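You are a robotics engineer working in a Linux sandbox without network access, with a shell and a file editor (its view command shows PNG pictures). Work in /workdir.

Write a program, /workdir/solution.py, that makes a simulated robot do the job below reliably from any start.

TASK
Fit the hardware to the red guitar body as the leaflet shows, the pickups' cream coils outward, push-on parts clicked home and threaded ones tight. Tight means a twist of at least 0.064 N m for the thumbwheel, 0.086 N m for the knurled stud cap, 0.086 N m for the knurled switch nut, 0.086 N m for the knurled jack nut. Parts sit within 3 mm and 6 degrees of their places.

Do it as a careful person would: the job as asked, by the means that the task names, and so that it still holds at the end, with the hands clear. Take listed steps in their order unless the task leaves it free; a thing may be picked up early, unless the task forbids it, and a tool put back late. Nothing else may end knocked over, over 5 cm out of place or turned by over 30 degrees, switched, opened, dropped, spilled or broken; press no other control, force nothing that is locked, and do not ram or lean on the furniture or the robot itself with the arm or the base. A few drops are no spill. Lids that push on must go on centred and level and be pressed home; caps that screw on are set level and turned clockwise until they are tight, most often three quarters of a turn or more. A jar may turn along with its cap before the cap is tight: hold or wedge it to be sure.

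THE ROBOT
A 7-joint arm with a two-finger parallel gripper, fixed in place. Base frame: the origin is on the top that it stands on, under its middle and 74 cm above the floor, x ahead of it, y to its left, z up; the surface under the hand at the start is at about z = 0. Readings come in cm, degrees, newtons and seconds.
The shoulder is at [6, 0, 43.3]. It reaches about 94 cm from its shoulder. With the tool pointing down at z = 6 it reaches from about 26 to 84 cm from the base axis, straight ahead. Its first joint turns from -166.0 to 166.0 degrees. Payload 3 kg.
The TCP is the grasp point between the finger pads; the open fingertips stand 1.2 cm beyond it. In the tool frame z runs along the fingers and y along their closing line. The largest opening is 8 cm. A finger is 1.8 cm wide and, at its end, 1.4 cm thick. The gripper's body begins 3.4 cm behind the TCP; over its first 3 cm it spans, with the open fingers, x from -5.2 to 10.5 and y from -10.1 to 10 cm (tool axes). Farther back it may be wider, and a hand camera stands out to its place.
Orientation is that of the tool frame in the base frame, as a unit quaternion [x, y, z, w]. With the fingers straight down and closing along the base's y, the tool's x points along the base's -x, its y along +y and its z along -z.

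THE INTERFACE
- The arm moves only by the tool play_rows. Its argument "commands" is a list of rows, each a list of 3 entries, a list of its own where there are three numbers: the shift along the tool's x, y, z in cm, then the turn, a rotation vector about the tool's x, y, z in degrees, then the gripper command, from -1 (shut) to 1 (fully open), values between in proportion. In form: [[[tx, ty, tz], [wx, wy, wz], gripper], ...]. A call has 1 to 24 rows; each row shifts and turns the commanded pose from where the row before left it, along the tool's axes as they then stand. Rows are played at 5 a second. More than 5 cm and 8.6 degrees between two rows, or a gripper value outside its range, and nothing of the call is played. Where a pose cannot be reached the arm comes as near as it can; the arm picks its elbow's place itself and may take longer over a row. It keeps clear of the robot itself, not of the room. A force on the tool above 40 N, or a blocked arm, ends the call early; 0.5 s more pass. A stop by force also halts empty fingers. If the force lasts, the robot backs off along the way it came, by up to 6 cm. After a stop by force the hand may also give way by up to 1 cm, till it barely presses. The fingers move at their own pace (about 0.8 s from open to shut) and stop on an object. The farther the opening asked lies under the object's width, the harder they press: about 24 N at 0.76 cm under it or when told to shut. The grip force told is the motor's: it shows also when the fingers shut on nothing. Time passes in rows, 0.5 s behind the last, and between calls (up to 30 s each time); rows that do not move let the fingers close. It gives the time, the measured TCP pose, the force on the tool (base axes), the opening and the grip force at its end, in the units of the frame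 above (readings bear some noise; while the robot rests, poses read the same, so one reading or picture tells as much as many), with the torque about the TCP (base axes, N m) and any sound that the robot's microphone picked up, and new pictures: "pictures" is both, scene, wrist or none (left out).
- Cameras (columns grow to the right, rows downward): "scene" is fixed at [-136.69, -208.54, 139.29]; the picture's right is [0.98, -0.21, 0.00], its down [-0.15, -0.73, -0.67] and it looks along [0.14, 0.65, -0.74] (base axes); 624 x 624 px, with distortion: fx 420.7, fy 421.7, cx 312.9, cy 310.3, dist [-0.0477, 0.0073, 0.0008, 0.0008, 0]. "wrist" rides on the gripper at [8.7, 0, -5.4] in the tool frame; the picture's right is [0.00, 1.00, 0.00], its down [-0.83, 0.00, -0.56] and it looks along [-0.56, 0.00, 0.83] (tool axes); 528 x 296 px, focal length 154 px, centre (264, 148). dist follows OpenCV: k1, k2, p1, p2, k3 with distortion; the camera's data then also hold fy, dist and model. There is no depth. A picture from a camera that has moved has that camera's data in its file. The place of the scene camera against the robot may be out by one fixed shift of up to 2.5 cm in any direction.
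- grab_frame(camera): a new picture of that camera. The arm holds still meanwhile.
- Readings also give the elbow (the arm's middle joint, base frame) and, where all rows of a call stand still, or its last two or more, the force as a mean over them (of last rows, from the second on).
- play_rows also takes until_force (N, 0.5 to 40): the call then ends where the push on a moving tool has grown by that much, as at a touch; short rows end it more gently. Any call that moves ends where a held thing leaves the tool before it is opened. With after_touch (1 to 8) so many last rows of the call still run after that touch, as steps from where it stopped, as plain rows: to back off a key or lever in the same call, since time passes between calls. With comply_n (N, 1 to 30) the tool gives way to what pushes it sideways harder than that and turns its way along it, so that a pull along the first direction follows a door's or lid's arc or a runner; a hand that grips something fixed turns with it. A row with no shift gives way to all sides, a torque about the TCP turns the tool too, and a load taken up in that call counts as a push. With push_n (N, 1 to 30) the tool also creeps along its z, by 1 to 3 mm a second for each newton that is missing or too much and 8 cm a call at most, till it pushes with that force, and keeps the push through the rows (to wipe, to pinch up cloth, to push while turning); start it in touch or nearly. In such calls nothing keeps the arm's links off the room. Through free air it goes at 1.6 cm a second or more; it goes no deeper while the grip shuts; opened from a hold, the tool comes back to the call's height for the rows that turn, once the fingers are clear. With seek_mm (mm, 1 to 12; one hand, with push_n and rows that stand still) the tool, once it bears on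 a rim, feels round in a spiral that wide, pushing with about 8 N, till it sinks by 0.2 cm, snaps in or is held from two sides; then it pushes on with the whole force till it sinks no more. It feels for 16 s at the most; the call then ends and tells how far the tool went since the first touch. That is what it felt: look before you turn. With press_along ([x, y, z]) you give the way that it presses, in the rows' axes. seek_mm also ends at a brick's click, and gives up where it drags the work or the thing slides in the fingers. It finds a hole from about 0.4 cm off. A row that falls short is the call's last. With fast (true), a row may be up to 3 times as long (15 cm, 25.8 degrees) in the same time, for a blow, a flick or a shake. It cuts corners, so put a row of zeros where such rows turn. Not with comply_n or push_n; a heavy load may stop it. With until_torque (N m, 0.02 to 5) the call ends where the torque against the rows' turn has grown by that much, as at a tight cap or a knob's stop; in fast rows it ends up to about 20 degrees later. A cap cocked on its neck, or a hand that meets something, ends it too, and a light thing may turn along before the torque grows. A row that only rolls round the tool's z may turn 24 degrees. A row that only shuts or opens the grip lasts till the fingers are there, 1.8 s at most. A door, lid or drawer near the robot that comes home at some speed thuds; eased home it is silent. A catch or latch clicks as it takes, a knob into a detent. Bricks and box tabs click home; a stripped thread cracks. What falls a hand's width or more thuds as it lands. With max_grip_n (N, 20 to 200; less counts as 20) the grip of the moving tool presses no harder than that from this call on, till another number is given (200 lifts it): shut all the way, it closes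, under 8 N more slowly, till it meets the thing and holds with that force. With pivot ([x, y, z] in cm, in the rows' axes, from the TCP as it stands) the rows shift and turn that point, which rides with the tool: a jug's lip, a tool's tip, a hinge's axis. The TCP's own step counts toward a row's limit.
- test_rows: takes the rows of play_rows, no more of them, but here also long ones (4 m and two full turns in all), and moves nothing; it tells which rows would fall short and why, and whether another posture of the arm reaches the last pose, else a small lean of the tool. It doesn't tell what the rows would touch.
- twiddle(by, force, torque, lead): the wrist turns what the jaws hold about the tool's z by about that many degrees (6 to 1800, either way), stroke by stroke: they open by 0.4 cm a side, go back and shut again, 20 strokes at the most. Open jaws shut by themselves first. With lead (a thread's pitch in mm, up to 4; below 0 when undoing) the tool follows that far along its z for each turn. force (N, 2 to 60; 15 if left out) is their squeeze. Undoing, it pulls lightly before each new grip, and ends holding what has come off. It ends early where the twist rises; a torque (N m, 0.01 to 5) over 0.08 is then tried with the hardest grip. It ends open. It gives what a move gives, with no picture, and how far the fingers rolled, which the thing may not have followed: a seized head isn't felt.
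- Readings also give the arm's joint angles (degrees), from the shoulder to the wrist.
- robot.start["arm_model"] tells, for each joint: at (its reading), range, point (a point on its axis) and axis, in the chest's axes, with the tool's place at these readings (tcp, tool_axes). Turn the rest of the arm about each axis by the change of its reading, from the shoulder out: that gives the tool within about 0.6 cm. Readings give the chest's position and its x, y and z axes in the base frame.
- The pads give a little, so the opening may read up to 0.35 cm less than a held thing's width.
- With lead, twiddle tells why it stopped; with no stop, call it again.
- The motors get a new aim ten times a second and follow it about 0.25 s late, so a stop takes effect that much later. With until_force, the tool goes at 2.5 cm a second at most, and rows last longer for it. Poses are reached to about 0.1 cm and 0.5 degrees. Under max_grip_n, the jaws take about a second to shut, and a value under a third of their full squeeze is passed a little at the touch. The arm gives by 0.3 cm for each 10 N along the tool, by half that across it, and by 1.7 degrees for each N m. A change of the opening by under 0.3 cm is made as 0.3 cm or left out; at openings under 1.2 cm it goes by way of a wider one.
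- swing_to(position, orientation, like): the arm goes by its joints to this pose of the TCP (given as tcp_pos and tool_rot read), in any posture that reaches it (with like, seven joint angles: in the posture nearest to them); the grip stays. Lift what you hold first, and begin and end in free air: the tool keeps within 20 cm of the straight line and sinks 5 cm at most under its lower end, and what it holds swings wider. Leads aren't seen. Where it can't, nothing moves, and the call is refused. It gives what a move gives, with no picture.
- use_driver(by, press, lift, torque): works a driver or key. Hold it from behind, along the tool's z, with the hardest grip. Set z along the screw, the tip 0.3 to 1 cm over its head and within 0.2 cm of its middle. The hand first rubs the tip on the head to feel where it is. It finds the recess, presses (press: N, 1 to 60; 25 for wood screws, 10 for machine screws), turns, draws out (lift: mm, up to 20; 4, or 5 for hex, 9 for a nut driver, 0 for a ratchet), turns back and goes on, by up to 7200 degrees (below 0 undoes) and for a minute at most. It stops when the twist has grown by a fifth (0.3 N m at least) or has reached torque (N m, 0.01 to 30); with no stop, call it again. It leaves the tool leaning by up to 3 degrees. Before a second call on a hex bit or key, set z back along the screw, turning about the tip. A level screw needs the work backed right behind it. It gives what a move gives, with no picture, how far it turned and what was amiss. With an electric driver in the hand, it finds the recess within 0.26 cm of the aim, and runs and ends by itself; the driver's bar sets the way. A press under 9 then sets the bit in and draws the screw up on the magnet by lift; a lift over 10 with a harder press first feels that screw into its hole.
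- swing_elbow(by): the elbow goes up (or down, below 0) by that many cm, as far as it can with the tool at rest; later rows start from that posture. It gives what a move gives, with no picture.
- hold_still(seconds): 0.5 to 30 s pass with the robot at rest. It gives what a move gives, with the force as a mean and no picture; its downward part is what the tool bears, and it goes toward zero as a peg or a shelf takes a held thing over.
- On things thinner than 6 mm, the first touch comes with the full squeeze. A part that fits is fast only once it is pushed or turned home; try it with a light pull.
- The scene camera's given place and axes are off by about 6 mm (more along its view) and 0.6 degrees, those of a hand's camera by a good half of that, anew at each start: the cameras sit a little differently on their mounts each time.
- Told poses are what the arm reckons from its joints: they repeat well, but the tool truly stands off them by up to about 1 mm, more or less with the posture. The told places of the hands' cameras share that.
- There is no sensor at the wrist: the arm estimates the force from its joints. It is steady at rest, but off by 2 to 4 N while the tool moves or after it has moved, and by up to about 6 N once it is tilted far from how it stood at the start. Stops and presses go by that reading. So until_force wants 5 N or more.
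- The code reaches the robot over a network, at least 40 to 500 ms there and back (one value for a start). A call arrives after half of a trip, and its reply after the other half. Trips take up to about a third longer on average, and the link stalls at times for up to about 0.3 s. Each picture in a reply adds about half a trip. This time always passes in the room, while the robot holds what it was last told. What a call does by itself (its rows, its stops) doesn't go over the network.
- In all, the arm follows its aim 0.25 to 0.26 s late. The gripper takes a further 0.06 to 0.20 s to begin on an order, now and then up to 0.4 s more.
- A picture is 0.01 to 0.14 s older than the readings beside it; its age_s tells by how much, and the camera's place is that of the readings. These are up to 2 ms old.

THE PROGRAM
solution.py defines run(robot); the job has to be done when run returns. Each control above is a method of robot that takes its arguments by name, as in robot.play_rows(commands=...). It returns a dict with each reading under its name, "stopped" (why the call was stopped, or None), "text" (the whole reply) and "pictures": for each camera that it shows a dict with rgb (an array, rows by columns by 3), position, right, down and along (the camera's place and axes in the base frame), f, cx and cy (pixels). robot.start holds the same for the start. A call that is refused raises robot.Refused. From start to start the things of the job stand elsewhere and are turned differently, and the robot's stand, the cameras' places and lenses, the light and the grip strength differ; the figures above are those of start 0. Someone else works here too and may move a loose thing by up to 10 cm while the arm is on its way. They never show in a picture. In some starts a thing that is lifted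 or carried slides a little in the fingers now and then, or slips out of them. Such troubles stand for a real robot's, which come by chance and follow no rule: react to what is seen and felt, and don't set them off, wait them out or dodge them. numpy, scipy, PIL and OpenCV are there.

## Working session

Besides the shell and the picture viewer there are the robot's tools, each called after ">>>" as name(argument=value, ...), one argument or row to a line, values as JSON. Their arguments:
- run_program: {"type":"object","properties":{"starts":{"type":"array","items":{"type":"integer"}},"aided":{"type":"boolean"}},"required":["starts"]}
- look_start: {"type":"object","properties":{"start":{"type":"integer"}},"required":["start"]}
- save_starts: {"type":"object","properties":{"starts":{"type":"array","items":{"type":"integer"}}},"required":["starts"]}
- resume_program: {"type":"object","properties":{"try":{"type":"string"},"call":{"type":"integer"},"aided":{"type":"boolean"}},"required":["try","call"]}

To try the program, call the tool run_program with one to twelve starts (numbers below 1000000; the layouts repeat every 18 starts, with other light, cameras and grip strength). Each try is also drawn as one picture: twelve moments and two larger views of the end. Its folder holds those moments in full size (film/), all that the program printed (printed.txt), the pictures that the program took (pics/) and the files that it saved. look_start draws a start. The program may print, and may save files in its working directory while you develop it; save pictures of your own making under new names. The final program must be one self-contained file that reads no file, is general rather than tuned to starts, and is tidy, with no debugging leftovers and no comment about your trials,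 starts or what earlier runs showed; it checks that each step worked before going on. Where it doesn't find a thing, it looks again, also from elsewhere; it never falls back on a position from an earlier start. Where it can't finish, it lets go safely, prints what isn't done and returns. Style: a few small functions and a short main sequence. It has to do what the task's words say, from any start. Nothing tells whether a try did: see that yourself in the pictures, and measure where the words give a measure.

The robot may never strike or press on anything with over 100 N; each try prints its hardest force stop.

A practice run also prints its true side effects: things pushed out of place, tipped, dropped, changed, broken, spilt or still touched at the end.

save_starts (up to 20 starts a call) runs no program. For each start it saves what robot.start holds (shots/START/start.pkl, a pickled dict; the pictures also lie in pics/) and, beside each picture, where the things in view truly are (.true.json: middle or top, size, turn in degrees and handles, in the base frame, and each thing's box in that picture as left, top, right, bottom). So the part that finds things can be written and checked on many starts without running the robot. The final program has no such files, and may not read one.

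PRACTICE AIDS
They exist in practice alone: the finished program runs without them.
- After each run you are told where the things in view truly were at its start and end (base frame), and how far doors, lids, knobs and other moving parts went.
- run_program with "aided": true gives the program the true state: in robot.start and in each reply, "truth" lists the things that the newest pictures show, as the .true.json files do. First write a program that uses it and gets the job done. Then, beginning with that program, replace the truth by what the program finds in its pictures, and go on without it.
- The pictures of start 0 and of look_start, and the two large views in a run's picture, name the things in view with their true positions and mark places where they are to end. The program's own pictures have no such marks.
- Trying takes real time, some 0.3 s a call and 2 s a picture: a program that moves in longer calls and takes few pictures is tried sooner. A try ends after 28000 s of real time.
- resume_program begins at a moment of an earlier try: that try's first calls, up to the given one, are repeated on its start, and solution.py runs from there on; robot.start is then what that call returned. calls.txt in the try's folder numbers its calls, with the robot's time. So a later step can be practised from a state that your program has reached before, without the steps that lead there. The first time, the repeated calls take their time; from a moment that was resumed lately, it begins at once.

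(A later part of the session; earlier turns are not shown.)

```bash
cd /workdir/dev; cat src/p3_vision.py src/p4_scene.py
```

```text
# ---------------------------------------------------------------- seeing

class View:
    """A picture of the hand's camera. `mount` corrects the place and the axes that the camera is told to have."""

    def __init__(self, picture, tool, opening):
        self.rgb, self.tool = picture["rgb"].astype(np.float32), tool
        self.focal, self.centre = picture["f"], np.array([picture["cx"], picture["cy"]]) - 0.5
        self.told = at(*picture["position"])
        self.told[:3, :3] = Rotation.from_matrix(np.c_[picture["right"], picture["down"], picture["along"]]).as_matrix()
        self.mount, self.colours = np.zeros(6), None
        self.free = np.zeros(self.rgb.shape[:2], np.float32)
        self.free[2:int(0.89 * len(self.free)), 2:-2] = 1
        for side, (near, far) in product((-1, 1), (((1.15, 1.6), (-.9, 1.9)), ((-.9, 1.9), (-3.4, 4.2)))):
            self.hide(apply(tool, [(x, side * (opening / 2 + y), z) for x in (-1.15, 1.15) for z, thick in (near, far)
                                   for y in (max(-.12, thick - 2.5), thick)]))
        self.past_fingers = self.free.copy()
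        for block in STAND.blocks:
            self.hide(Kind("", [block]).points)

    @property
    def camera(self):
        return self.told @ motion(self.mount)

    def pixels(self, points, camera=None):
        local = apply(inv(self.camera if camera is None else camera), points)
        return local[..., :2] / np.maximum(local[..., 2:], 0.05) * self.focal + self.centre

    def cover(self, points):
        """The part of the picture that the hull of these points covers."""
        points, mask = points[apply(inv(self.camera), points)[:, 2] > 0.5], np.zeros_like(self.free)
        if len(points) > 2:
            cv2.fillConvexPoly(mask, cv2.convexHull(self.pixels(points).round().astype(np.int32)), 1)
        return mask

    def hide(self, points):
        self.free *= 1 - self.cover(points)

    def of_hand(self):
        """The same view for looking at what the fingers hold, which nothing else can hide."""
        view = copy(self)
        view.free = self.past_fingers
        return view

    def classify(self, grey):
        """Tell for each pixel how likely each colour is, given the table's colour."""
        tint = tints(self.rgb, grey)
        bare = (np.abs(tint) < (.45, .08, .1)).all(-1) & (self.free > 0)
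        if bare.mean() > 0.1:
            tint[..., 0] -= np.median(tint[bare, 0])
        tint[..., 1:] = cv2.GaussianBlur(tint[..., 1:], (0, 0), 0.6)
        fits = np.stack([1 / (1 + (((tint - mean) / (.22, .08, .12)) ** 2).sum(-1) / 6) ** 4 for mean in TINTS])
        fits /= fits.sum(0)
        level = np.ascontiguousarray(tint[..., 0])
        spot = np.clip((level - cv2.morphologyEx(cv2.blur(level, (2, 2)), cv2.MORPH_OPEN, np.ones((7, 7))) - .12) / .15, 0, 1)
        self.colours = np.float32([*fits, 1 - fits[TABLE] - fits[BLACK], fits[BRASS] + fits[CREAM] + fits[CHROME],
                                   fits[CHROME] + fits[TABLE] * spot])


def tints(rgb, grey):
    return ((np.log(rgb + 8) - np.log(grey + 8)) @ np.array([(1 / 3, 1, 0), (1 / 3, -1, 1), (1 / 3, 0, -1)])).astype(np.float32)


def table_colour(views):
    pixels = np.vstack([cv2.blur(view.rgb, (5, 5))[view.free > 0][::7] for view in views])
    level = pixels.mean(1)
    return np.median(pixels[(np.ptp(pixels, axis=1) < 0.25 * level) & (level > 30) & (level < 125)], axis=0)


def sample(image, pixels):
    shape = pixels.shape[:-1]
    pixels = pixels.reshape(-1, shape[-1], 2).astype(np.float32)
    return cv2.remap(image, pixels, None, cv2.INTER_LINEAR).reshape(shape + image.shape[2:])


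def blend(views, points, colours):
    """How likely the colours are at these points, and how well the points are seen; near, steep views count most."""
    total, weights = np.zeros((len(colours),) + points.shape[:-1]), np.zeros(points.shape[:-1])
    for view in views:
        pixels, rays = view.pixels(points), view.camera[:3, 3] - points
        weight = sample(view.free, pixels) * (30 * rays[..., 2] / (rays ** 2).sum(-1)) ** 4
        total += [weight * sample(view.colours[colour], pixels) for colour in colours]
        weights += weight
    return total / (weights + 1e-4), weights


@lru_cache(None)
def pattern(kind, step):
    """For each colour on a thing's top, points with weights: positive on that colour, negative around it."""
    rim = np.vstack([block.rim() for block in kind.blocks])
    reach = np.ceil((np.abs(rim).max(0) + 5 * step + .6) / step)
    xy = lattice(*(np.arange(-n, n + 1) * step for n in reach))
    paint, level = np.full(xy.shape[:2], -1), np.full(xy.shape[:2], kind.blocks[0].top)
    for block in kind.blocks:
        inside = block.outside(xy) < 0
        paint[inside], level[inside] = -1 if block.colour is None else block.colour, block.top
    layers = {}
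    for colour in set(paint.flat) - {-1}:
        own = paint == colour
        around = ~own & (cv2.distanceTransform(np.uint8(~own), cv2.DIST_L2, 5) * step < .45 + 2 * step)
        layers[colour] = raised(xy, level)[own | around], (own / own.sum() - around / around.sum())[own | around]
    return layers


def grain(kind):
    """Spacing at which a thing is searched for."""
    return 0.5 if np.abs(kind.blocks[0].rim()).max() > 8.2 else 0.2


def search(views, kind, low, high, height, allowed):
    """The best matches of a thing that stands at this height within a rectangle, as (score, pose), best first."""
    step, layers = grain(kind), pattern(kind, grain(kind) / 2)
    xy = lattice(*(np.arange(a, b, step) for a, b in zip(low, high)))
    if not xy.size:
        return []
    top = np.mean([np.average(points[:, 2], weights=weights > 0) for points, weights in layers.values()])
    maps, seen = blend(views, raised(xy, height + top), list(layers))
    seen = np.float32(seen > .01)
    maps = [np.where(seen, image, cv2.blur(image * seen, (25, 25)) / (cv2.blur(seen, (25, 25)) + 1e-3)) for image in maps]
    reach = int(max(norm(points[:, :2], axis=1).max() for points, _ in layers.values()) / step) + 2
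    edges = (np.arange(-reach, reach + 2) - .5) * step
    best, yaws = np.zeros(seen.shape), np.zeros(seen.shape)
    for yaw in np.arange(0, kind.period, 15 if kind.period == 15 else np.clip(200 // reach, 3, 15)):
        score = 0
        for image, (points, weights) in zip(maps, layers.values()):
            kernel = np.histogram2d(*apply(at(yaw=yaw + .1), points)[:, :2].T + 1e-3, edges, weights=weights)[0]
            score = score + cv2.filter2D(np.float32(image), -1, kernel, borderType=cv2.BORDER_CONSTANT) / len(layers)
        yaws[score > best], best = yaw, np.maximum(best, score)
    peaks = (best == cv2.dilate(best, np.ones((7, 7)))) & (best * cv2.dilate(seen, np.ones((9, 9))) > 0.1)
    if peaks.any():
        peaks[peaks] = allowed(xy[peaks])
    return sorted(((best[i, j], at(*xy[i, j], height, yaws[i, j])) for i, j in np.argwhere(peaks)), key=lambda hit: -hit[0])[:40]


def silhouette_likeness(views, hull, colour):
    """How much more of a colour there is just inside the silhouette of a convex shape than just outside it."""
    sums = np.zeros((2, 2))
    for view in views:
        shape, brush = view.cover(hull), np.ones((7, 7))
        for side, band in enumerate((shape - cv2.erode(shape, brush), cv2.dilate(shape, brush) - shape)):
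            sums[side] += (band * view.free * view.colours[colour]).sum(), (band * view.free).sum()
    return sums[:, 0] / (sums[:, 1] + 3) @ (1, -1)


def likeness(views, kind, pose):
    """How well the pictures show this thing at this pose: near 1 for a perfect match, near 0 for none."""
    if kind.hull is not None:
        return silhouette_likeness(views, apply(pose, kind.hull), kind.blocks[0].colour)
    scores = []
    for colour, (points, weights) in pattern(kind, grain(kind) / 2).items():
        (shown,), seen = blend(views, apply(pose, points), [colour])
        own, around = ((sign * weights > 0) & (seen > 1e-3) for sign in (1, -1))
        scores.append(shown[own].mean() - shown[around].mean() if own.sum() > 4 and around.sum() > 4 else 0)
    return np.mean(scores)


def outlines(kind, eye):
    """Edges of a thing seen from `eye`, all in its own frame: points, tangents, the colour inside and weights."""
    if kind.hull is not None:
        ahead = unit(kind.hull.mean(0) - eye)
        across = unit(np.cross(ahead, (.6, .8, 0)))
        flat = unit(kind.hull - eye) @ np.c_[across, np.cross(across, ahead)]
        order = cv2.convexHull(np.float32(flat * 100), returnPoints=False).ravel()
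        loop = evenly(kind.hull[np.r_[order, order[0]]], 40)
        yield loop, unit(np.roll(loop, -1, 0) - np.roll(loop, 1, 0)), kind.blocks[0].colour, np.ones(len(loop))
        return
    for block in kind.blocks:
        rim = raised(block.rim(), block.top)[::-1 if block.colour is None else 1]
        tangents = unit(np.roll(rim, -1, 0) - np.roll(rim, 1, 0))
        facing = (np.cross(tangents, (0, 0, 1)) * unit(eye - rim)).sum(1)
        weights = np.where(facing * (block.top - block.bottom) > .05, .25, 1.0)
        for other in kind.blocks:
            if other is not block and other.colour is not None and other.top > block.top:
                for z in (other.bottom, other.top):
                    sight = rim + (eye - rim) * (max(z, block.top) - block.top) / (eye[2] - block.top)
                    weights[other.outside(sight[:, :2]) < .06] = 0
            elif other is not block and other.colour is None and block.colour is not None:
                weights[other.outside(rim[:, :2]) < .3] = 0
        yield rim, tangents, kind.blocks[0].colour if block.colour is None else block.colour, weights


def edges_in(view, kind, pose, reach):
    """Look `reach` pixels to either side of each edge of the model for the edge in the picture."""
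    found, steps = [], np.arange(-reach - 2, reach + 2.01, .25)
    for points, tangents, colour, weights in outlines(kind, apply(inv(pose), view.camera[:3, 3])):
        pixels = view.pixels(apply(pose, points))
        along = unit(view.pixels(apply(pose, points + .01 * tangents)) - pixels + 1e-9)
        normals = along[:, ::-1] * (-1, 1)
        lines = pixels[:, None] + normals[:, None] * steps[:, None]
        profile = sum(sample(view.rgb, lines + k * along[:, None]) for k in (-.7, 0, .7)) / 3
        slope = norm(gaussian_filter1d(profile, 2.4, axis=1, order=1), axis=-1) * 4
        own = sample(view.colours[colour], lines)
        peak = (slope >= np.roll(slope, 1, 1)) & (slope >= np.roll(slope, -1, 1))
        merit = peak * np.sqrt(slope) * (np.maximum(np.roll(own, 5, 1) - np.roll(own, -5, 1), 0) + .05)
        best = 8 + np.argmax((merit * np.exp(-(steps / reach) ** 2))[:, 8:-8], axis=1)
        rows = np.arange(len(points))
        before, here, after = (slope[rows, best + k] for k in (-1, 0, 1))
        offsets = steps[best] + .25 * np.clip((before - after) / (2 * (before - 2 * here + after) - 1e-6), -1, 1)
        seen = (weights > 0) & (sample(view.free, lines)[:, 4:-4].min(1) > .99)
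        seen &= apply(inv(view.camera) @ pose, points)[:, 2] > 1
        strength = weights * peak[rows, best] * np.clip(here / 8, 0, 1)
        found.append(np.c_[points, pixels + normals * offsets[:, None], normals, strength, weights][seen])
    return np.vstack(found)


Fit = namedtuple("Fit", "pose mount support")
# How far a pose may be off, along and about the three axes.
FLAT, ASLANT = (1, 1, 0, 0, 0, 15), (1, 1, 1, 10, 10, 15)
PINCHED, CARRIED = (.3, .05, 0, 0, 0, 1), (.03, .03, .5, 0, 6, 1)
MOUNT_PLAY = (.3, .3, .3, .4, .4, .4)


def fit(views, kind, pose, freedom=FLAT, reach=6.0, frame=None, mount_freedom=(0,) * 6):
    """Move a thing's model, with the given freedom in `frame`, until its edges lie on those in the pictures."""
    freedom, frame = np.r_[freedom, mount_freedom].astype(float), pose if frame is None else frame
    freedom[5] *= kind.period > 15
    free, state, mount = np.flatnonzero(freedom), np.zeros(12), views[0].mount

    def moved(state):
        return frame @ motion(state) @ inv(frame) @ pose

    def misfit(state, edges):
        return np.concatenate([
            ((view.pixels(apply(moved(state), seen[:, :3]), view.told @ motion(mount + state[6:])) - seen[:, 3:5])
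             * seen[:, 5:7]).sum(1) for view, seen in zip(views, edges)])

    for span in np.geomspace(reach, 1.5, 4):
        edges = [edges_in(view, kind, moved(state), span) for view in views]
        strength = np.concatenate([seen[:, 7] for seen in edges])
        for _ in range(4):
            errors = misfit(state, edges)
            slopes = np.stack([(misfit(state + 1e-3 * np.eye(12)[k], edges) - errors) / 1e-3 for k in free], 1)
            weights = strength / (1 + (errors / (span / 3)) ** 2) ** 2
            stiffness = slopes.T @ (slopes * weights[:, None]) + np.diag(freedom[free] ** -2)
            state[free] -= np.linalg.solve(stiffness, slopes.T @ (weights * errors) + state[free] / freedom[free] ** 2)
        for view in views:
            view.mount = mount + state[6:]
    return Fit(moved(state), mount + state[6:], weights.sum() / (sum(seen[:, 8].sum() for seen in edges) + 3))


def fit_silhouette(views, hull, pose):
    """Move a small orange shape over the table until it parts the pictures best into inside and outside: (misfit, pose)."""
    patches = []
    for view in views:
        pixels = view.pixels(apply(pose, hull).mean(0)).round() + lattice(*[np.arange(-14, 15)] * 2).reshape(1, -1, 2)
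        pixels = pixels[:, sample(view.free, pixels)[0] > .5]
        if pixels.size > 600:
            patches.append((view, pixels[0], np.log(sample(view.rgb, pixels)[0] + 8) @ (150, 0, -50)))

    def misfit(state):
        errors = [np.zeros(1)]
        for view, pixels, shown in patches:
            rim = view.pixels(apply(pose @ at(*state[:2], 0, 50 * state[2]), hull))
            rim = rim[cv2.convexHull(np.float32(rim), returnPoints=False).ravel()]
            outward = unit(np.roll(rim, -1, 0) - rim + 1e-9)[:, ::-1] * (1, -1)
            inside = expit((state[3] - ((pixels[:, None] - rim) * outward).sum(-1).max(1)) / .35)[:, None]
            shading = np.c_[np.ones(len(pixels)), pixels - pixels.mean(0)]
            basis = np.c_[shading * inside, shading * (1 - inside)]
            errors.append(shown - basis @ np.linalg.lstsq(basis, shown, rcond=None)[0])
        return np.concatenate(errors)

    result = least_squares(misfit, np.zeros(4), loss="soft_l1", f_scale=8, max_nfev=25)
    return result.cost, pose @ at(*result.x[:2], 0, 50 * result.x[2])


def as_pinched(view, pose):
    """The pose of the switch tip once the fingers have it: their pads lift it a little, and may hold it askew."""
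    across = np.linspace(-.9, .9, 37)
    mouth = apply(pose, lattice((-.8, -.7, -.6), across, (.47,))[:, :, 0])
    shown = np.log(sample(view.rgb, view.pixels(mouth)) + 8) @ (1, 0, -1)
    orange = np.clip(shown - np.median(shown[:, np.abs(across) > .78]) - .15, 0, .35)
    aside = np.clip((orange * across).sum() / (orange.sum() + 1), -.2, .2)
    return pose @ at(.4, 0, .08, -heading((1.1, aside))) @ at(-.4)


def edge_support(views, kind, pose):
    """How well the nearest views that show this place bear out the edges of a thing there."""
    showing = [view for view in views if sample(view.free, view.pixels(pose[None, None, :3, 3])) > .5]
    nearest = sorted(showing, key=lambda view: norm((view.camera - pose)[:3, 3]))[:3]
    return fit(nearest, kind, pose, reach=3).support if nearest else 0


def best_fit(views, kind, poses, **options):
    return max((fit(views, kind, pose, **options) for pose in poses),
               key=lambda result: result.support + likeness(views, kind, result.pose))


# ---------------------------------------------------------------- what lies where

FIELD = (-45, -90), (95, 90)  # corners of the rectangle that the arm can look at


def distance(things, points, steep=1.0):
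    """Distance of each point from the nearest of the things, up to 4 cm; heights count `steep` times."""
    nearest, low, high = np.full(len(points), 4.0), points.min(0) - 4, points.max(0) + 4
    for thing in things:
        origin, reach = thing.pose[:3, 3], (thing.kind.radius, thing.kind.radius, thing.kind.height + 2)
        if (origin + reach < low).any() or (origin - reach > high).any():
            continue
        local = apply(inv(thing.pose), points)
        for block in thing.kind.solids:
            rise = np.maximum(block.bottom - local[:, 2], local[:, 2] - block.top) * steep
            close = rise < nearest
            if close.any():
                nearest[close] = np.minimum(nearest[close], np.maximum(block.outside(local[close, :2]), rise[close]))
    return nearest


def beside(thing, xy):
    """Distance of places from a thing's outline, seen from above."""
    local = apply(inv(thing.pose), raised(xy, 0))[..., :2]
    return np.min([block.outside(local) for block in thing.kind.solids], axis=0)


def corners(thing):
    return apply(thing.pose, thing.kind.points)


def alike(first, second):
    """Whether two sightings of a part agree."""
    change, period = inv(first.pose) @ second.pose, first.kind.period
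    return first.kind is second.kind and norm(change[:3, 3]) < .15 and (period == 15 or abs(wrap(heading(change[:2, 0]), period)) < 5)


def share_out(kinds, hits):
    """One thing for each of the kinds, each at a place of its own, from (score, thing) matches."""
    places = []
    for score, thing in sorted(hits, key=lambda hit: -hit[0]):
        rivals = next((place for first, place in places if beside(first, thing.pose[:2, 3]) < .4), None)
        if rivals is None:
            places.append((thing, rivals := {}))
        rivals.setdefault(thing.kind.name, (score, thing))
    scores = np.array([[place.get(kind.name, [0])[0] for _, place in places] for kind in kinds]).reshape(len(kinds), len(places))
    return [places[j][1][kinds[i].name][1] for i, j in zip(*linear_sum_assignment(-scores)) if scores[i, j] > .45]


class Scene:
    """The places of the table, the body, the leaflet, the boards and the parts."""

    def __init__(self):
        self.table = self.body = self.leaflet = None
        self.boards, self.loose, self.pegs, self.steps_done = [], [], [], []
        self.dead_ends = []  # poses of the hand at which it failed to take a part
        self.handled = set()  # names of the parts that the hand has been at, and that may thus have fallen over

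    def named(self, kind):
        return [thing for thing in self.loose if thing.kind.name == kind.name]

    def attitudes(self, kind):
        return TUMBLES.get(kind.name, [kind]) if kind.name in self.handled else [kind]

    def fitted(self):
        return [Thing(kind, self.body.pose @ seat @ kind.upend) for kind, seat in self.steps_done]

    def obstacles(self, but=None):
        fixed = [Thing(STAND, at()), self.body, self.body and Thing(FITTINGS, self.body.pose), self.leaflet]
        return [thing for thing in fixed + self.boards + self.pegs + self.loose + self.fitted() if thing not in (None, but)]

    def shade(self, view):
        """Leave out of a view what the leaflet hides."""
        if self.leaflet:
            view.hide(corners(self.leaflet))
        return view

    def find_furniture(self, views):
        xy = lattice(*(np.arange(a, b, .5) for a, b in zip(*FIELD)))
        (bare,), _ = blend(views, raised(xy, 0), [TABLE])
        _, patches = cv2.connectedComponents(cv2.erode(np.uint8(bare > .7), np.ones((5, 5))))
        near = patches[(norm(xy, axis=-1) < 45) & (patches > 0)]
        middle, (long, wide), yaw = cv2.minAreaRect(np.float32(xy[np.isin(patches, np.flatnonzero(np.bincount(near) > 200))]))
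        self.table = self.table or Thing(Kind("table", [Block(0, 0, long / 2 + 1, wide / 2 + 1, 0, -9, 0, TABLE)]), at(*middle, 0, yaw))
        hits = search(views, BODY, *FIELD, 0, lambda xy: beside(self.table, xy) < -7)
        if not hits or hits[0][0] < .4:
            raise Trouble("the guitar body is not in sight")
        self.body = Thing(BODY, fit(views, BODY, hits[0][1], mount_freedom=MOUNT_PLAY).pose)

        def inland(xy):
            return (beside(self.table, xy) < -7) & (beside(self.body, xy) > 7)

        for score, pose in search(views, LEAFLET_FOOT, *FIELD, 0, inland)[:1]:
            away = (pose[:2, 3] - self.body.pose[:2, 3]) @ pose[:2, 1] > 0
            feet = [pose @ at(yaw=0 if away else 180) @ at(x, -7) for x in range(-10, 11, 2)]
            self.leaflet = Thing(LEAFLET, best_fit(views, LEAFLET, feet, reach=10).pose)
        for view in views:
            self.shade(view)
        self.boards = []
        for score, pose in search(views, BOARD, *FIELD, 0, inland):
            if score > .3 and all(beside(board, pose[:2, 3]) > 5 for board in self.boards):
                self.boards.append(Thing(BOARD, best_fit(views, BOARD, (pose, pose @ at(yaw=90))).pose))

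    def matches(self, views, kind, low, high, others):
        """Matches of a part within a rectangle, on the table, the boards and the body, but clear of `others`."""
        supports = [(self.table, 0), *product(self.boards, (BOARD_TOP, PEG_TOP)[:1 + kind.pegged]), (self.body, BODY_TOP)]
        taken = others + self.fitted() + [Thing(FITTINGS, self.body.pose)] + [self.leaflet] * bool(self.leaflet)
        hits = []
        for support, height in supports:
            def allowed(xy):
                covered = [beside(other, xy) < 0 for other, level in supports if level > height and other is not support]
                return ((beside(support, xy) < (0 if height else -3)) & ~np.any(covered, 0)
                        & (beside(Thing(STAND, at()), xy) > -2) & (distance(taken, raised(xy, 1), 0) > .4))

            outline, rim = corners(support)[:, :2], kind.radius + 2
            hits += search(views, kind, np.maximum(outline.min(0) - rim, low), np.minimum(outline.max(0) + rim, high), height, allowed)
        return sorted(hits, key=lambda hit: -hit[0])

    def find_parts(self, views, wanted):
        """Find the wanted parts: the large ones first, then the small ones, sharing their matches out between them."""
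        self.loose = []
        for group in SEARCH_ORDER:
            kinds = [kind for kind in wanted if kind in group]
            self.loose += share_out(kinds, [
                (score + edge_support(views, kind, pose) + .15 * (pose[2, 3] == PEG_TOP), Thing(kind, pose))
                for upright in dict.fromkeys(kinds) for kind in self.attitudes(upright)
                for score, pose in self.matches(views, kind, *FIELD, self.loose)[:12]])
        dbg(*[f"\nfound {t.kind.name} {attitude(t.kind)} {t.pose[:3, 3]} {likeness(views, t.kind, t.pose):.2f} {where(t.kind, t.pose)}" for t in self.loose])

    def find_again(self, views, thing):
        """Find a part in close views, at or near the place where it was; tell whether it was found."""
        place, reach, all_round = thing.pose[:3, 3], thing.kind.radius + 11, len(views) > 2
        bounds, others = (place[:2] - reach, place[:2] + reach), [other for other in self.loose if other is not thing]

        def merit(kind, result):
            return result.support + likeness(views, kind, result.pose) + .3 * (norm((result.pose[:3, 3] - place) * (1, 1, 3)) < 1)

        fits = [(kind, fit(views, kind, pose)) for kind in (self.attitudes(thing.kind) if all_round else [thing.kind])
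                for _, pose in [(0, thing.pose)] + self.matches(views, kind, *bounds, others)[:3]]
        kind, result = max(fits, key=lambda entry: merit(*entry) + entry[1].support)
        dbg("again", kind.name, len(views), round(merit(kind, result), 2), "support", round(result.support, 2), "moved", result.pose[:3, 3] - place, attitude(kind), off(kind, result.pose))
        if all_round:  # from several sides it also shows if the part lies on top of something
            aslant = best_fit(views, kind, [at(z=z) @ result.pose for z in (-1, 0, 1)], freedom=ASLANT)
            dbg("aslant", round(merit(kind, aslant), 2), "support", round(aslant.support, 2), aslant.pose[:3, 3], aslant.pose[:3, 2], off(kind, aslant.pose))
            result = aslant if aslant.support > result.support + .1 else result
        if merit(kind, result) < .72 or result.support < .22:
            return False
        pose = result.pose
        if kind.hull is not None:  # its two ends look much alike
            ends = [fit_silhouette(views, kind.hull, end) if kind is TIP else (1, end) for end in pose @ spins(180)]
            _, pose = min(ends, key=lambda end: end[0] * (1 - .05 * end[1][:3, 0] @ thing.pose[:3, 0]))
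            dbg("ends", [(round(c), round(heading(p[:2, 0]))) for c, p in ends], round(heading(thing.pose[:2, 0])), off(kind, pose))
        thing.kind, thing.pose = kind, pose
        return True

    def follow_body(self, view, seat):
        """Correct the body's pose, as it matters at one seat, from a close view; tell whether the body was there."""
        for thing in self.fitted():
            view.hide(corners(thing))
        frame, play = self.body.pose @ seat, (.5, .5, .1, .15, .15, 2)
        result = fit([view], BODY, self.body.pose, play, frame=frame)
        if result.support < .35:
            nearby = [frame @ at(x, y, 0, yaw) @ inv(frame) @ self.body.pose
                      for x, y, yaw in product((-1, 0, 1), (-1, 0, 1), range(-15, 16, 5))]
            result = fit([view], BODY, best_fit([view], BODY, nearby, frame=frame).pose, play, frame=frame)
        pose = at(*(result.pose @ seat)[:2, 3], 0, heading(result.pose[:2, 0])) @ at(*-seat[:2, 3])
        dbg("body", (pose @ seat - self.body.pose @ seat)[:2, 3], (inv(self.body.pose) @ result.pose @ seat - seat)[2, 3].round(2), rotation_vector(inv(self.body.pose) @ result.pose), "support", round(result.support, 2))
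        if result.support > .3:
            self.body.pose = pose
        return result.support > .3
```

```bash
cd /workdir/dev; cat src/p5_arm.py src/p6_planner.py
```

```text
# ---------------------------------------------------------------- the arm

SHOULDER = np.array([6, 0, 43.3])
UPPER_ARM, FOREARM, WRIST = at(8.25, 0, 31.6), at(-8.25, 0, 38.4), at(-8.8, 0, 20.7)
JOINT_RANGES = np.array([(-164, 164), (-99, 99), (-164, 164), (6, 174), (-164, 164), (-33, 179), (-209, 119)])
ROLL = np.eye(7)[6]
CAMERA = np.array([8.7, 0, -5.4])  # in the tool frame
LIGHT_GRIP, FIRM_GRIP, FULL_GRIP = 20, 34, 200


def links(joints):
    """Poses of the elbow, the wrist and the tool at these joint angles."""
    q = np.transpose(joints)
    elbow = at(*SHOULDER) @ turn(Z, q[0]) @ turn(Y, q[1]) @ turn(Z, q[2]) @ UPPER_ARM
    wrist = elbow @ turn(Y, q[3]) @ FOREARM @ turn(Z, q[4]) @ turn(Y, q[5])
    return elbow, wrist, wrist @ WRIST @ turn(Z, q[6])


def from_axis(points):
    """Distance from the axis of the robot's column."""
    return norm(points[..., :2] - SHOULDER[:2], axis=-1)


@np.errstate(invalid="ignore")
def postures(tool):
    """Joint angles that put the tool at this pose, and how much each posture strains the arm."""
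    q7, wrist_side, shoulder_side = lattice(np.arange(-204., 116, 2), (1, -1), (1, -1)).reshape(-1, 3).T
    wrist = tool @ turn(Z, -q7) @ inv(WRIST)
    shoulder = inv(wrist)[:, :3] @ (*SHOULDER, 1)
    upper, fore = UPPER_ARM[:3, 3], FOREARM[:3, 3]
    bend = np.arccos(((shoulder ** 2).sum(1) - upper @ upper - fore @ fore) / (2 * norm(upper) * norm(fore)))
    q4 = np.degrees(bend) + heading(upper[[2, 0]]) - heading(fore[[2, 0]])
    back = -turn(Y, -q4)[:, :3, :3] @ upper - fore
    q5 = wrap(90 + wrist_side * (np.degrees(np.arcsin(-shoulder[:, 1] / back[:, 0])) - 90))
    q6 = wrap(heading((back[:, 2], back[:, 0] * np.cos(np.radians(q5)))) - heading(shoulder.T[[2, 0]]) - 73) + 73
    axes = (wrist @ turn(Y, -q6) @ turn(Z, -q5) @ turn(Y, -q4)).T * shoulder_side
    q2 = shoulder_side * np.degrees(np.arccos(axes[2, 2] * shoulder_side))
    joints = np.c_[heading(axes[2]), q2, heading((-axes[0, 2], axes[1, 2])), q4, q5, q6, q7]
    play = np.minimum(joints - JOINT_RANGES[:, 0], JOINT_RANGES[:, 1] - joints)
    room = from_axis(wrist[:, :3, 3])
    good = (play.min(1) > 2) & (room > 12.5) & (q2 > -30) & (np.abs(joints[:, 2]) < 100)
    joints, play, room = joints[good], play[good], room[good]
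    return joints, ((15 / (play + 1)).sum(1) + np.abs(joints) @ (0, 0, .008, 0, .003, 0, 0) + .3 * np.maximum(18 - room, 0)
                    + .05 * np.maximum(55 - links(joints)[0][:, 2, 3], 0))


def nearest_posture(tool, like):
    """The posture for this pose that the arm would come to from `like` on a short straight move, if there is one."""
    joints, strain = postures(tool)
    change = np.abs(joints - like)
    cost = np.where(change.max(1) < 60, norm(change, axis=1) / 10 + strain, np.inf)
    return joints[cost.argmin()] if cost.min(initial=np.inf) < np.inf else None


class Arm:
    """The robot's controls, in terms of poses. `load` is the part in the fingers, with its pose in the tool frame."""

    def __init__(self, robot):
        self.robot, self.load, self.aim, self.clicks = robot, None, 8.0, 0
        self.call("hold_still", seconds=.5)

    def call(self, control, **arguments):
        try:
            reply = getattr(self.robot, control)(**arguments)
        except self.robot.Refused as refusal:
            raise Refusal(f"the robot refused a move ({refusal})")
        self.pose = motion([*reply["tcp_pos"], *Rotation.from_quat(reply["tool_rot"]).as_rotvec(degrees=True)])
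        self.joints, self.opening = np.array(reply["joint angles"]), reply["width"]
        self.stopped, self.text = reply["stopped"], reply["text"]
        self.clicks += "snap" in self.text or "click" in self.text
        if self.load and (self.opening < .4 or "left the tool" in self.text):
            name, self.load = self.load.kind.name, None
            raise Trouble(f"the {name} slipped out of the fingers")
        return reply

    def view(self):
        self.call("hold_still", seconds=.5)
        return View(self.robot.grab_frame(camera="wrist")["pictures"]["wrist"], self.pose, self.opening)

    def points(self):
        """Points on the hand and on what it holds, in the tool frame."""
        return np.vstack([PALM, fingers(self.opening)] + ([corners(self.load)] if self.load else []))

    def rows(self, poses):
        return [[step[:3, 3].tolist(), rotation_vector(step).tolist(), self.aim / 4 - 1]
                for step in inv(poses[:-1]) @ poses[1:]]

    def feel(self, goal, force=6, step=.15):
        """Move straight to a pose, but stop at a touch."""
        step = max(step, norm(goal[:3, 3] - self.pose[:3, 3]) / 23)
        self.call("play_rows", commands=self.rows(between(self.pose, goal, step)), until_force=force)

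    def move(self, goal, step=4.0):
        """Move straight to a pose through free air."""
        rows = self.rows(between(self.pose, goal, step))
        for first in range(0, len(rows), 24):
            self.call("play_rows", commands=rows[first:first + 24])
            if self.stopped:
                raise Trouble(f"the arm was stopped ({self.stopped})")
        if norm(goal[:3, 3] - self.pose[:3, 3]) > 1:
            raise Refusal("the arm fell short of its aim")

    def follow(self, poses):
        """Move by way of these poses, leaving out those that the hand is at."""
        for pose in poses:
            if np.abs((pose - self.pose) * (10, 10, 10, 1)).max() > .3:
                self.move(pose)

    def settle(self, goal):
        """Move to a pose, and make good what the arm misses it by."""
        for _ in range(3):
            if np.abs((goal - self.pose) * (6, 6, 6, 1)).max() > .04:
                self.move(goal, 1)

    def reach(self, goal):
        """Move straight to a pose close to things, none of which should be touched."""
        for _ in range(2):
            self.feel(goal, 8, .4)
            if norm(goal[:3, 3] - self.pose[:3, 3]) < (.15 if self.stopped else .35):
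                return
        raise Trouble("something is in the way of the fingers")

    def drag(self, poses):
        """Take something heavy along these poses, as far as it will go."""
        self.call("play_rows", commands=self.rows(poses)[:24])

    def rise(self, height):
        self.move(at(z=height) @ self.pose, 1.5)

    def swing_to(self, pose, joints):
        self.call("swing_to", position=pose[:3, 3].tolist(), like=joints.tolist(),
                  orientation=Rotation.from_matrix(pose[:3, :3]).as_quat().tolist())
        if self.stopped:
            raise Trouble(f"the arm was stopped ({self.stopped})")

    def swing(self, joints, halvings=4):
        """Go to a posture by the joints, in legs short enough to keep to the planned sweep, and for the robot to take."""
        for leg in np.linspace(self.joints, joints, 2 + int(np.abs(joints - self.joints)[:6].max() / 70))[1:]:
            try:
                self.swing_to(links(leg)[2], leg)
            except Refusal:
                if not halvings:
                    raise
                for half in ((self.joints + leg) / 2, leg):
                    self.swing(half, halvings - 1)

    def stand(self, rows=3, **options):
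        self.call("play_rows", commands=self.rows(np.array([self.pose] * (rows + 1))), **options)

    def open(self, width):
        self.load = None
        if width != self.aim:
            self.aim = min(width, 8.0)
            self.stand(max_grip_n=FULL_GRIP)

    def pinch(self, width, doubt, force=FULL_GRIP):
        """Shut the fingers on something that should be this wide; the pads give a little."""
        self.aim = 0.0
        self.stand(3 if force == FULL_GRIP else 6, max_grip_n=force)
        if abs(self.opening + .08 - width) > doubt:
            raise Trouble(f"the fingers closed on {self.opening:.1f} cm instead of {width:.1f} cm")

    def stroke(self, pose, joints, sweep, width, force):
        """Grip a part at this pose, turn it clockwise and let go. The last joint does it alone, so the hand stays on its axis."""
        opening = self.aim
        self.swing_to(pose, joints)
        self.pinch(width, .3, force)
        self.swing_to(pose @ turn(Z, sweep), joints + ROLL * sweep)
        self.open(opening)

    def twist(self, pose, joints, sweep, torque):
        """Turn a part clockwise from this pose; tell whether its twist rose to the torque."""
        self.swing_to(pose, joints)
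        self.call("twiddle", by=sweep, force=60, torque=torque, lead=.01)
        return "torque asked for" in self.text

    def press(self, force, rows=3, **options):
        """Push straight down."""
        self.stand(rows, push_n=force, press_along=(-self.pose[2, :3]).tolist(), **options)


# ---------------------------------------------------------------- planning

Way = namedtuple("Way", "cost contact hover joints opening")  # the hand comes from `hover` straight to `contact`
FINGER = ((1.2, .9, 1.35), (.6, .9, 1.35), (0, .95, 1.35), (-.5, 1, 1.75), (-1.5, 1.1, 2.35), (-2.4, 1.1, 2.75))
PALM = np.vstack([points.reshape(-1, 3) for points in (
    lattice((-1.8, 0, 1.8), np.linspace(-10.1, 10.1, 21), (-3.4,)),
    lattice((-2.1, 2.1), np.linspace(-10.1, 10.1, 17), np.linspace(-4.3, -9, 5)),
    lattice((-5.3, -3.7), (-2, 0, 2), (-4.4, -6, -8, -10)),
    lattice((3.3, 4.6, 5.9, 7.2, 8.5, 9.7), (-2, 0, 2), (-4.7,)),
    lattice((10.9,), (-2, 0, 2), (-6.5, -8.2, -10)),
    turn(Z, np.arange(0, 360, 30))[:, None, :3, :3] @ np.array([(4.5, 0, z) for z in (-11, -15, -20, -25)])[..., None])])
HOVER = 7.3  # a part whose foot is this high clears everything on the body


def fingers(opening):
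    """Points on the fingers, in the tool frame."""
    return np.array([(half * x, side * (opening / 2 + thick * y), z) for z, half, thick in FINGER for side in (-1, 1)
                     for x in (-1, -.5, 0, .5, 1) for y in (0, .33, .67, 1)])


def gap(scene, poses, points, but=None, steep=1.0):
    """The least distance from anything in the room that these points of the tool have at these poses."""
    cloud = np.vstack([apply(pose, points) for pose in poses])
    far = cloud[from_axis(cloud) > 55, :2]
    walls = -beside(scene.table, far).max() if scene.table and len(far) else 4
    return min(distance(scene.obstacles(but), cloud, steep).min(), cloud[:, 2].min() * steep, walls)


def way_to(scene, contact, width, but=None, rise=3.0, sweep=0, slanted=False, plays=(1.1, .7, .4)):
    """The way for the hand to come to a pose with its fingers around `width`, and to roll on by `sweep` there."""
    if contact[2, 2] > -.6 or gap(scene, [contact], PALM, but, 3) < .15:
        return None
    joints, strain = postures(contact)
    strain[joints[:, 6] + sweep > JOINT_RANGES[6, 1] - 3] = np.inf
    if strain.min(initial=np.inf) == np.inf:
        return None
    for lift in ((0, 0, rise), contact[:3, 2] * rise / contact[2, 2])[:1 + slanted]:
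        hover = at(*lift) @ contact
        poses = [*between(contact, hover, 1), *contact @ turn(Z, np.arange(0, sweep + 1, 10))]
        room = gap(scene, poses, PALM, but, 3)
        if room < .15 or nearest_posture(hover, joints[strain.argmin()]) is None:
            continue
        for play in plays:
            slack = gap(scene, poses, fingers(width + play), but, 6)
            if slack > (.1 if play < 1 else .17) and width + play <= 8:
                failed = sum(np.abs((contact - pose) * (4, 4, 4, 1)).max() < 1 for pose in scene.dead_ends)
                cost = strain.min() + .25 / min(slack, .6) + .7 / min(room, 2) + 1.5 * (play == .4) + 4 * failed
                return Way(cost, contact, hover, joints[strain.argmin()], width + play)
    return None


def best(ways):
    return min(filter(None, ways), key=lambda way: way.cost, default=None)


def way_to_take(scene, thing, grip, period):
    """The way to close the fingers on a part with this grip, at any of the turns that leave the part the same."""
    ways = []
    for contact in thing.pose @ spins(period) @ grip.pose @ at(y=grip.aside):
        way = way_to(scene, contact, grip.width + 2 * abs(grip.aside), thing, slanted=thing.pose[2, 3] != PEG_TOP)
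        if way and (not grip.aside or gap(scene, [contact], fingers(grip.width + abs(grip.aside)), thing, 6) > .05):
            ways.append(way)
    return best(ways)


def way_to_place(scene, kind, seat, grip):
    """The way to bring a part to its seat, or as near over it as the hand can come."""
    for drop in np.arange(0, kind.drop + .01, .1):
        foot = at(z=kind.rest + drop) @ scene.body.pose @ seat
        way = best(way_to(scene, foot @ spin @ kind.upend @ grip.pose, grip.width, rise=HOVER - foot[2, 3])
                   for spin in spins(15 if kind is TIP else kind.period))
        if way:
            return way._replace(cost=way.cost + 4 * drop)
    return None


def way_to_turn(scene, kind, seat):
    """The way to a threaded part on its seat, and how far the hand can roll there in one stroke."""
    contacts = scene.body.pose @ seat @ at(z=kind.twist_at) @ spins(15) @ pointing_down()
    for sweep in (270, 180, 120, 60):
        if way := best(way_to(scene, contact, 2 * kind.radius, sweep=sweep, plays=(.85,)) for contact in contacts):
            return way, sweep
    raise Trouble(f"the hand has no room to turn the {kind.name}")


def way_to_press(scene, kind, seat):
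    """The way to set the fingertips on a part on its seat."""
    ways = [(grip.cost, way_to(scene, scene.body.pose @ seat @ spin @ grip.pose, grip.width, plays=(0,)))
            for grip in kind.presses for spin in spins(180 if grip.width else 30)]
    if way := best(way._replace(cost=way.cost + cost) for cost, way in ways if way):
        return way
    raise Trouble(f"the hand has no room to press the {kind.name}")


def way_to_put_down(scene, thing, grip, next_grip):
    """The way to a free place on the table near a thing, where `next_grip` can take it up again."""
    xy = lattice(np.arange(-20., 80, 3), np.arange(-70., 70, 3)).reshape(-1, 2)
    room = np.min([beside(other, xy) - other.kind.height / 3 for other in scene.obstacles(thing)]
                  + [-beside(scene.table, xy) - 5], axis=0)
    merit = np.minimum(room - thing.kind.radius, 6) * 8 - norm(xy - thing.pose[:2, 3], axis=1) - np.abs(from_axis(xy) - 42)
    lowest = apply(grip.pose, fingers(grip.width))[:, 2].min()
    for place in xy[np.argsort(-merit)[:12]]:
        ways = []
        for pose in at(*place) @ spins(30):
            down = way_to(scene, at(z=max(0, .05 - lowest)) @ pose @ grip.pose, grip.width, thing)
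            up = way_to(scene, at(z=.6) @ pose @ next_grip.pose, next_grip.width, thing)
            ways += [down._replace(cost=down.cost + up.cost)] if down and up else []
        if ways:
            return best(ways)
    return None


Plan = namedtuple("Plan", "cost thing grip take place final")  # one that isn't final only moves the part to a better place


def plan_step(scene, things, seat):
    """Choose one of the parts, and a grip on it that serves both where it lies and at its seat."""
    if fallen := [thing for thing in things if thing.kind.righted]:
        return plan_righting(scene, fallen[0])
    kind, plan, placing = things[0].kind, Plan(np.inf, *[None] * 5), []
    for grip in sorted(kind.grips, key=lambda grip: grip.cost):
        place = grip.cost + 4.5 < plan.cost and way_to_place(scene, kind, seat, grip)
        for thing in things if place else ():
            placing.append((grip.cost + place.cost, grip))
            take = way_to_take(scene, thing, grip, kind.period)
            if take and grip.cost + take.cost + place.cost < plan.cost:
                plan = Plan(grip.cost + take.cost + place.cost, thing, grip, take, place, True)
    if not placing:
        raise Trouble(f"the hand has no room at the seat of the {kind.name}")
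    return plan if plan.final else plan_detour(scene, things, min(placing, key=lambda entry: entry[0])[1])


def plan_righting(scene, thing):
    """Plan to give a part that has fallen over most of a quarter turn; it falls the rest of the way."""
    kind = thing.kind
    tilt = at(z=kind.righted.height / 2 + .2) @ turn(Y, -80) @ at(z=-kind.height / 2)
    for grip in kind.grips:
        take = way_to_take(scene, thing, grip, kind.period)
        if place := take and way_to_put_down(scene, thing, grip._replace(pose=tilt @ grip.pose), kind.righted.grips[0]):
            return Plan(take.cost, thing, grip, take, place, False)
    return plan_detour(scene, [thing], kind.grips[0])


def plan_detour(scene, things, next_grip):
    """Plan to move one of the parts to a place where `next_grip` can take it."""
    plan = Plan(np.inf, *[None] * 5)
    for grip, thing in product(rough_grips(things[0].kind), things):
        take = grip.cost + 3 < plan.cost and way_to_take(scene, thing, grip, 360)
        if take and grip.cost + take.cost < plan.cost:
            plan = Plan(grip.cost + take.cost, thing, grip, take, None, False)
    place = plan.take and way_to_put_down(scene, plan.thing, plan.grip, next_grip)
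    if not place:
        raise Cramped(f"the {things[0].kind.name} is out of reach")
    return plan._replace(place=place)


def place_for_body(scene, cramped):
    """The body's pose after a small turn and shift, if the hand needs that over the controls or at the cramped parts."""
    stand, rim = Thing(STAND, at()), raised(BODY.blocks[0].rim()[::2], 0)
    others = scene.boards + scene.loose + [stand] + ([Thing(LEAFLET_FOOT, scene.leaflet.pose @ at(y=7))] if scene.leaflet else [])
    hands = [apply(CONTROLS @ at(x, 0, 1.7) @ spin @ pointing_down(), PALM) for x in (-6, 6) for spin in spins(180)]

    def room(body):
        return max(distance([stand], apply(body, hand), 9).min() for hand in hands)

    def merit(move):
        pose = scene.body.pose @ at(move[0], move[1], 0, move[2])
        free = min(distance(others, apply(each, rim), 9).min() for each in between(scene.body.pose, pose, 9)[1:])
        reach = from_axis(apply(pose, raised(np.array(SHAFTS), 0))).min()
        apart = sum(min(beside(Thing(BODY, pose), thing.pose[:2, 3]), 15) for thing in cramped)
        return min(room(pose), 1) * 3 + min(free - 1, 0) * 20 + min(reach, 16) + 2 * apart - norm(move / (1, 1, 8)) / 4

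    if room(scene.body.pose) > .15 and not cramped:
        return scene.body.pose
    moves = lattice(np.arange(-3, 3.1, 1), np.arange(-3.5, 3.6, .5), np.arange(-26, 27, 2)).reshape(-1, 3)
    x, y, yaw = max((move for move in moves if norm(move[:2]) < 3.8 and room(scene.body.pose @ at(*move[:2], 0, move[2])) > .3),
                    key=merit, default=(0, 0, 0))
    return scene.body.pose @ at(x, y, 0, yaw)


def vantage(scene, way):
    """Pose and posture a little back from a way's contact, from where the camera sees that place past the fingers."""
    for pose in (way.contact @ at(z=-6.5), at(z=3) @ way.hover):
        joints = nearest_posture(pose, way.joints)
        if joints is not None and gap(scene, [pose], np.vstack([PALM, fingers(way.opening)])) > .8:
            return pose, joints
    return way.hover, way.joints


def side_views(scene, thing):
    """Poses from which the camera sees a thing from several sides, each as close as there is room for."""
    place, points = thing.pose[:3, 3], np.vstack([PALM, fingers(8)])
    outward = unit(np.r_[place[:2] - SHOULDER[:2], 0])
    for side in heading(outward) + np.arange(0, 360, 72):
        poses = (at(*place + outward * out, side) @ pointing_down(pitch) @ at(z=-back)
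                 for back, out in ((7, 0), (10, 5), (13, 0), (16, 10), (16, -10)) for pitch in (0, -25))
        yield from islice((pose for pose in poses if gap(scene, [pose], points) > 1.5 and (postures(pose)[1] < 5).any()), 1)


def viewpoint(azimuth, radius, height, pitch):
    """The tool's pose that puts the camera at this place around the robot's column."""
    return at(*SHOULDER[:2], 0, azimuth) @ at(radius, 0, height) @ pointing_down(pitch) @ at(*-CAMERA)


def close_viewpoints(scene, shift):
    """Poses for closer views of the boards and of the far parts of the table, as far as there is room for them."""
    spots = [(azimuth - shift, 58) for azimuth in range(90, -110, -25) if beside(scene.table, viewpoint(azimuth - shift, 58, 0, 0)[:2, 3]) < -10]
    spots += [(heading(board.pose[:2, 3] - SHOULDER[:2]) + shift / 3, min(from_axis(board.pose[:3, 3]), 64)) for board in scene.boards]
    for azimuth, radius in sorted(spots, reverse=True):
        poses = (viewpoint(azimuth, radius - back, height, -22) for back, height in ((0, 25), (7, 25), (5, 31)))
        yield from islice((pose for pose in poses if len(postures(pose)[0]) and gap(scene, [pose], PALM) > 3), 1)


def exits(scene, pose, joints, height, points):
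    """Short ways from a pose up to this height and away from what stands near: length, poses, and the posture at the end."""
    outward = unit(np.r_[pose[:2, 3] - SHOULDER[:2], 0])
    up = at(z=max(height - apply(pose, points)[:, 2].min(), 0))
    allowed = min(gap(scene, [pose], points, steep=3) - .1, .5)
    for pull in np.unique(np.clip(34 - from_axis(pose[:3, 3]), -np.array([0, 5, 10, 25]), (0, 5, 10, 25))):
        out = at(*outward * pull)
        for corner in (up @ pose, out @ pose):
            way = [pose, corner, up @ out @ pose]
            if gap(scene, way[-1:], points) > 1.2 and gap(scene, [*between(*way[:2], 1), *between(*way[1:], 1)], points, steep=3) > allowed:
                stops = [joints if norm(stop - pose) < .4 else nearest_posture(stop, joints) for stop in way[1:]]
                if all(stop is not None for stop in stops):
                    yield abs(pull), way, stops[-1]
                    break


def swings(scene, start, goal, points):
    """Postures by which the arm swings from one posture to another clear of everything, if need be in a high arc."""
    for lift in (0, 10, 20):
        via = (start + goal) / 2 - (0, lift, 0, lift, 0, 0, 0)
        count = 2 + int(np.abs(via - start).max() / 4)
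        _, wrists, tools = links(np.vstack([np.linspace(start, via, count), np.linspace(via, goal, count)]))
        if gap(scene, tools, points) > 1.2 and from_axis(wrists[:, :3, 3]).min() > 12.3:
            return [via, goal] if lift else [goal]
    return []


def route(scene, start, joints, goal, goal_joints, points):
    """Poses to pass before swinging, the posture that the swings end in, and poses to pass after them."""
    for height in (8.5, 11, 15, 22, 30):
        pairs = product(exits(scene, start, joints, height, points), exits(scene, goal, goal_joints, height, points))
        for (_, leave, first), (_, arrive, last) in sorted(pairs, key=lambda pair: pair[0][0] + pair[1][0]):
            if swings(scene, first, last, points):
                return leave[1:], last, arrive[1::-1]
    raise Trouble("the arm has no clear way")
```

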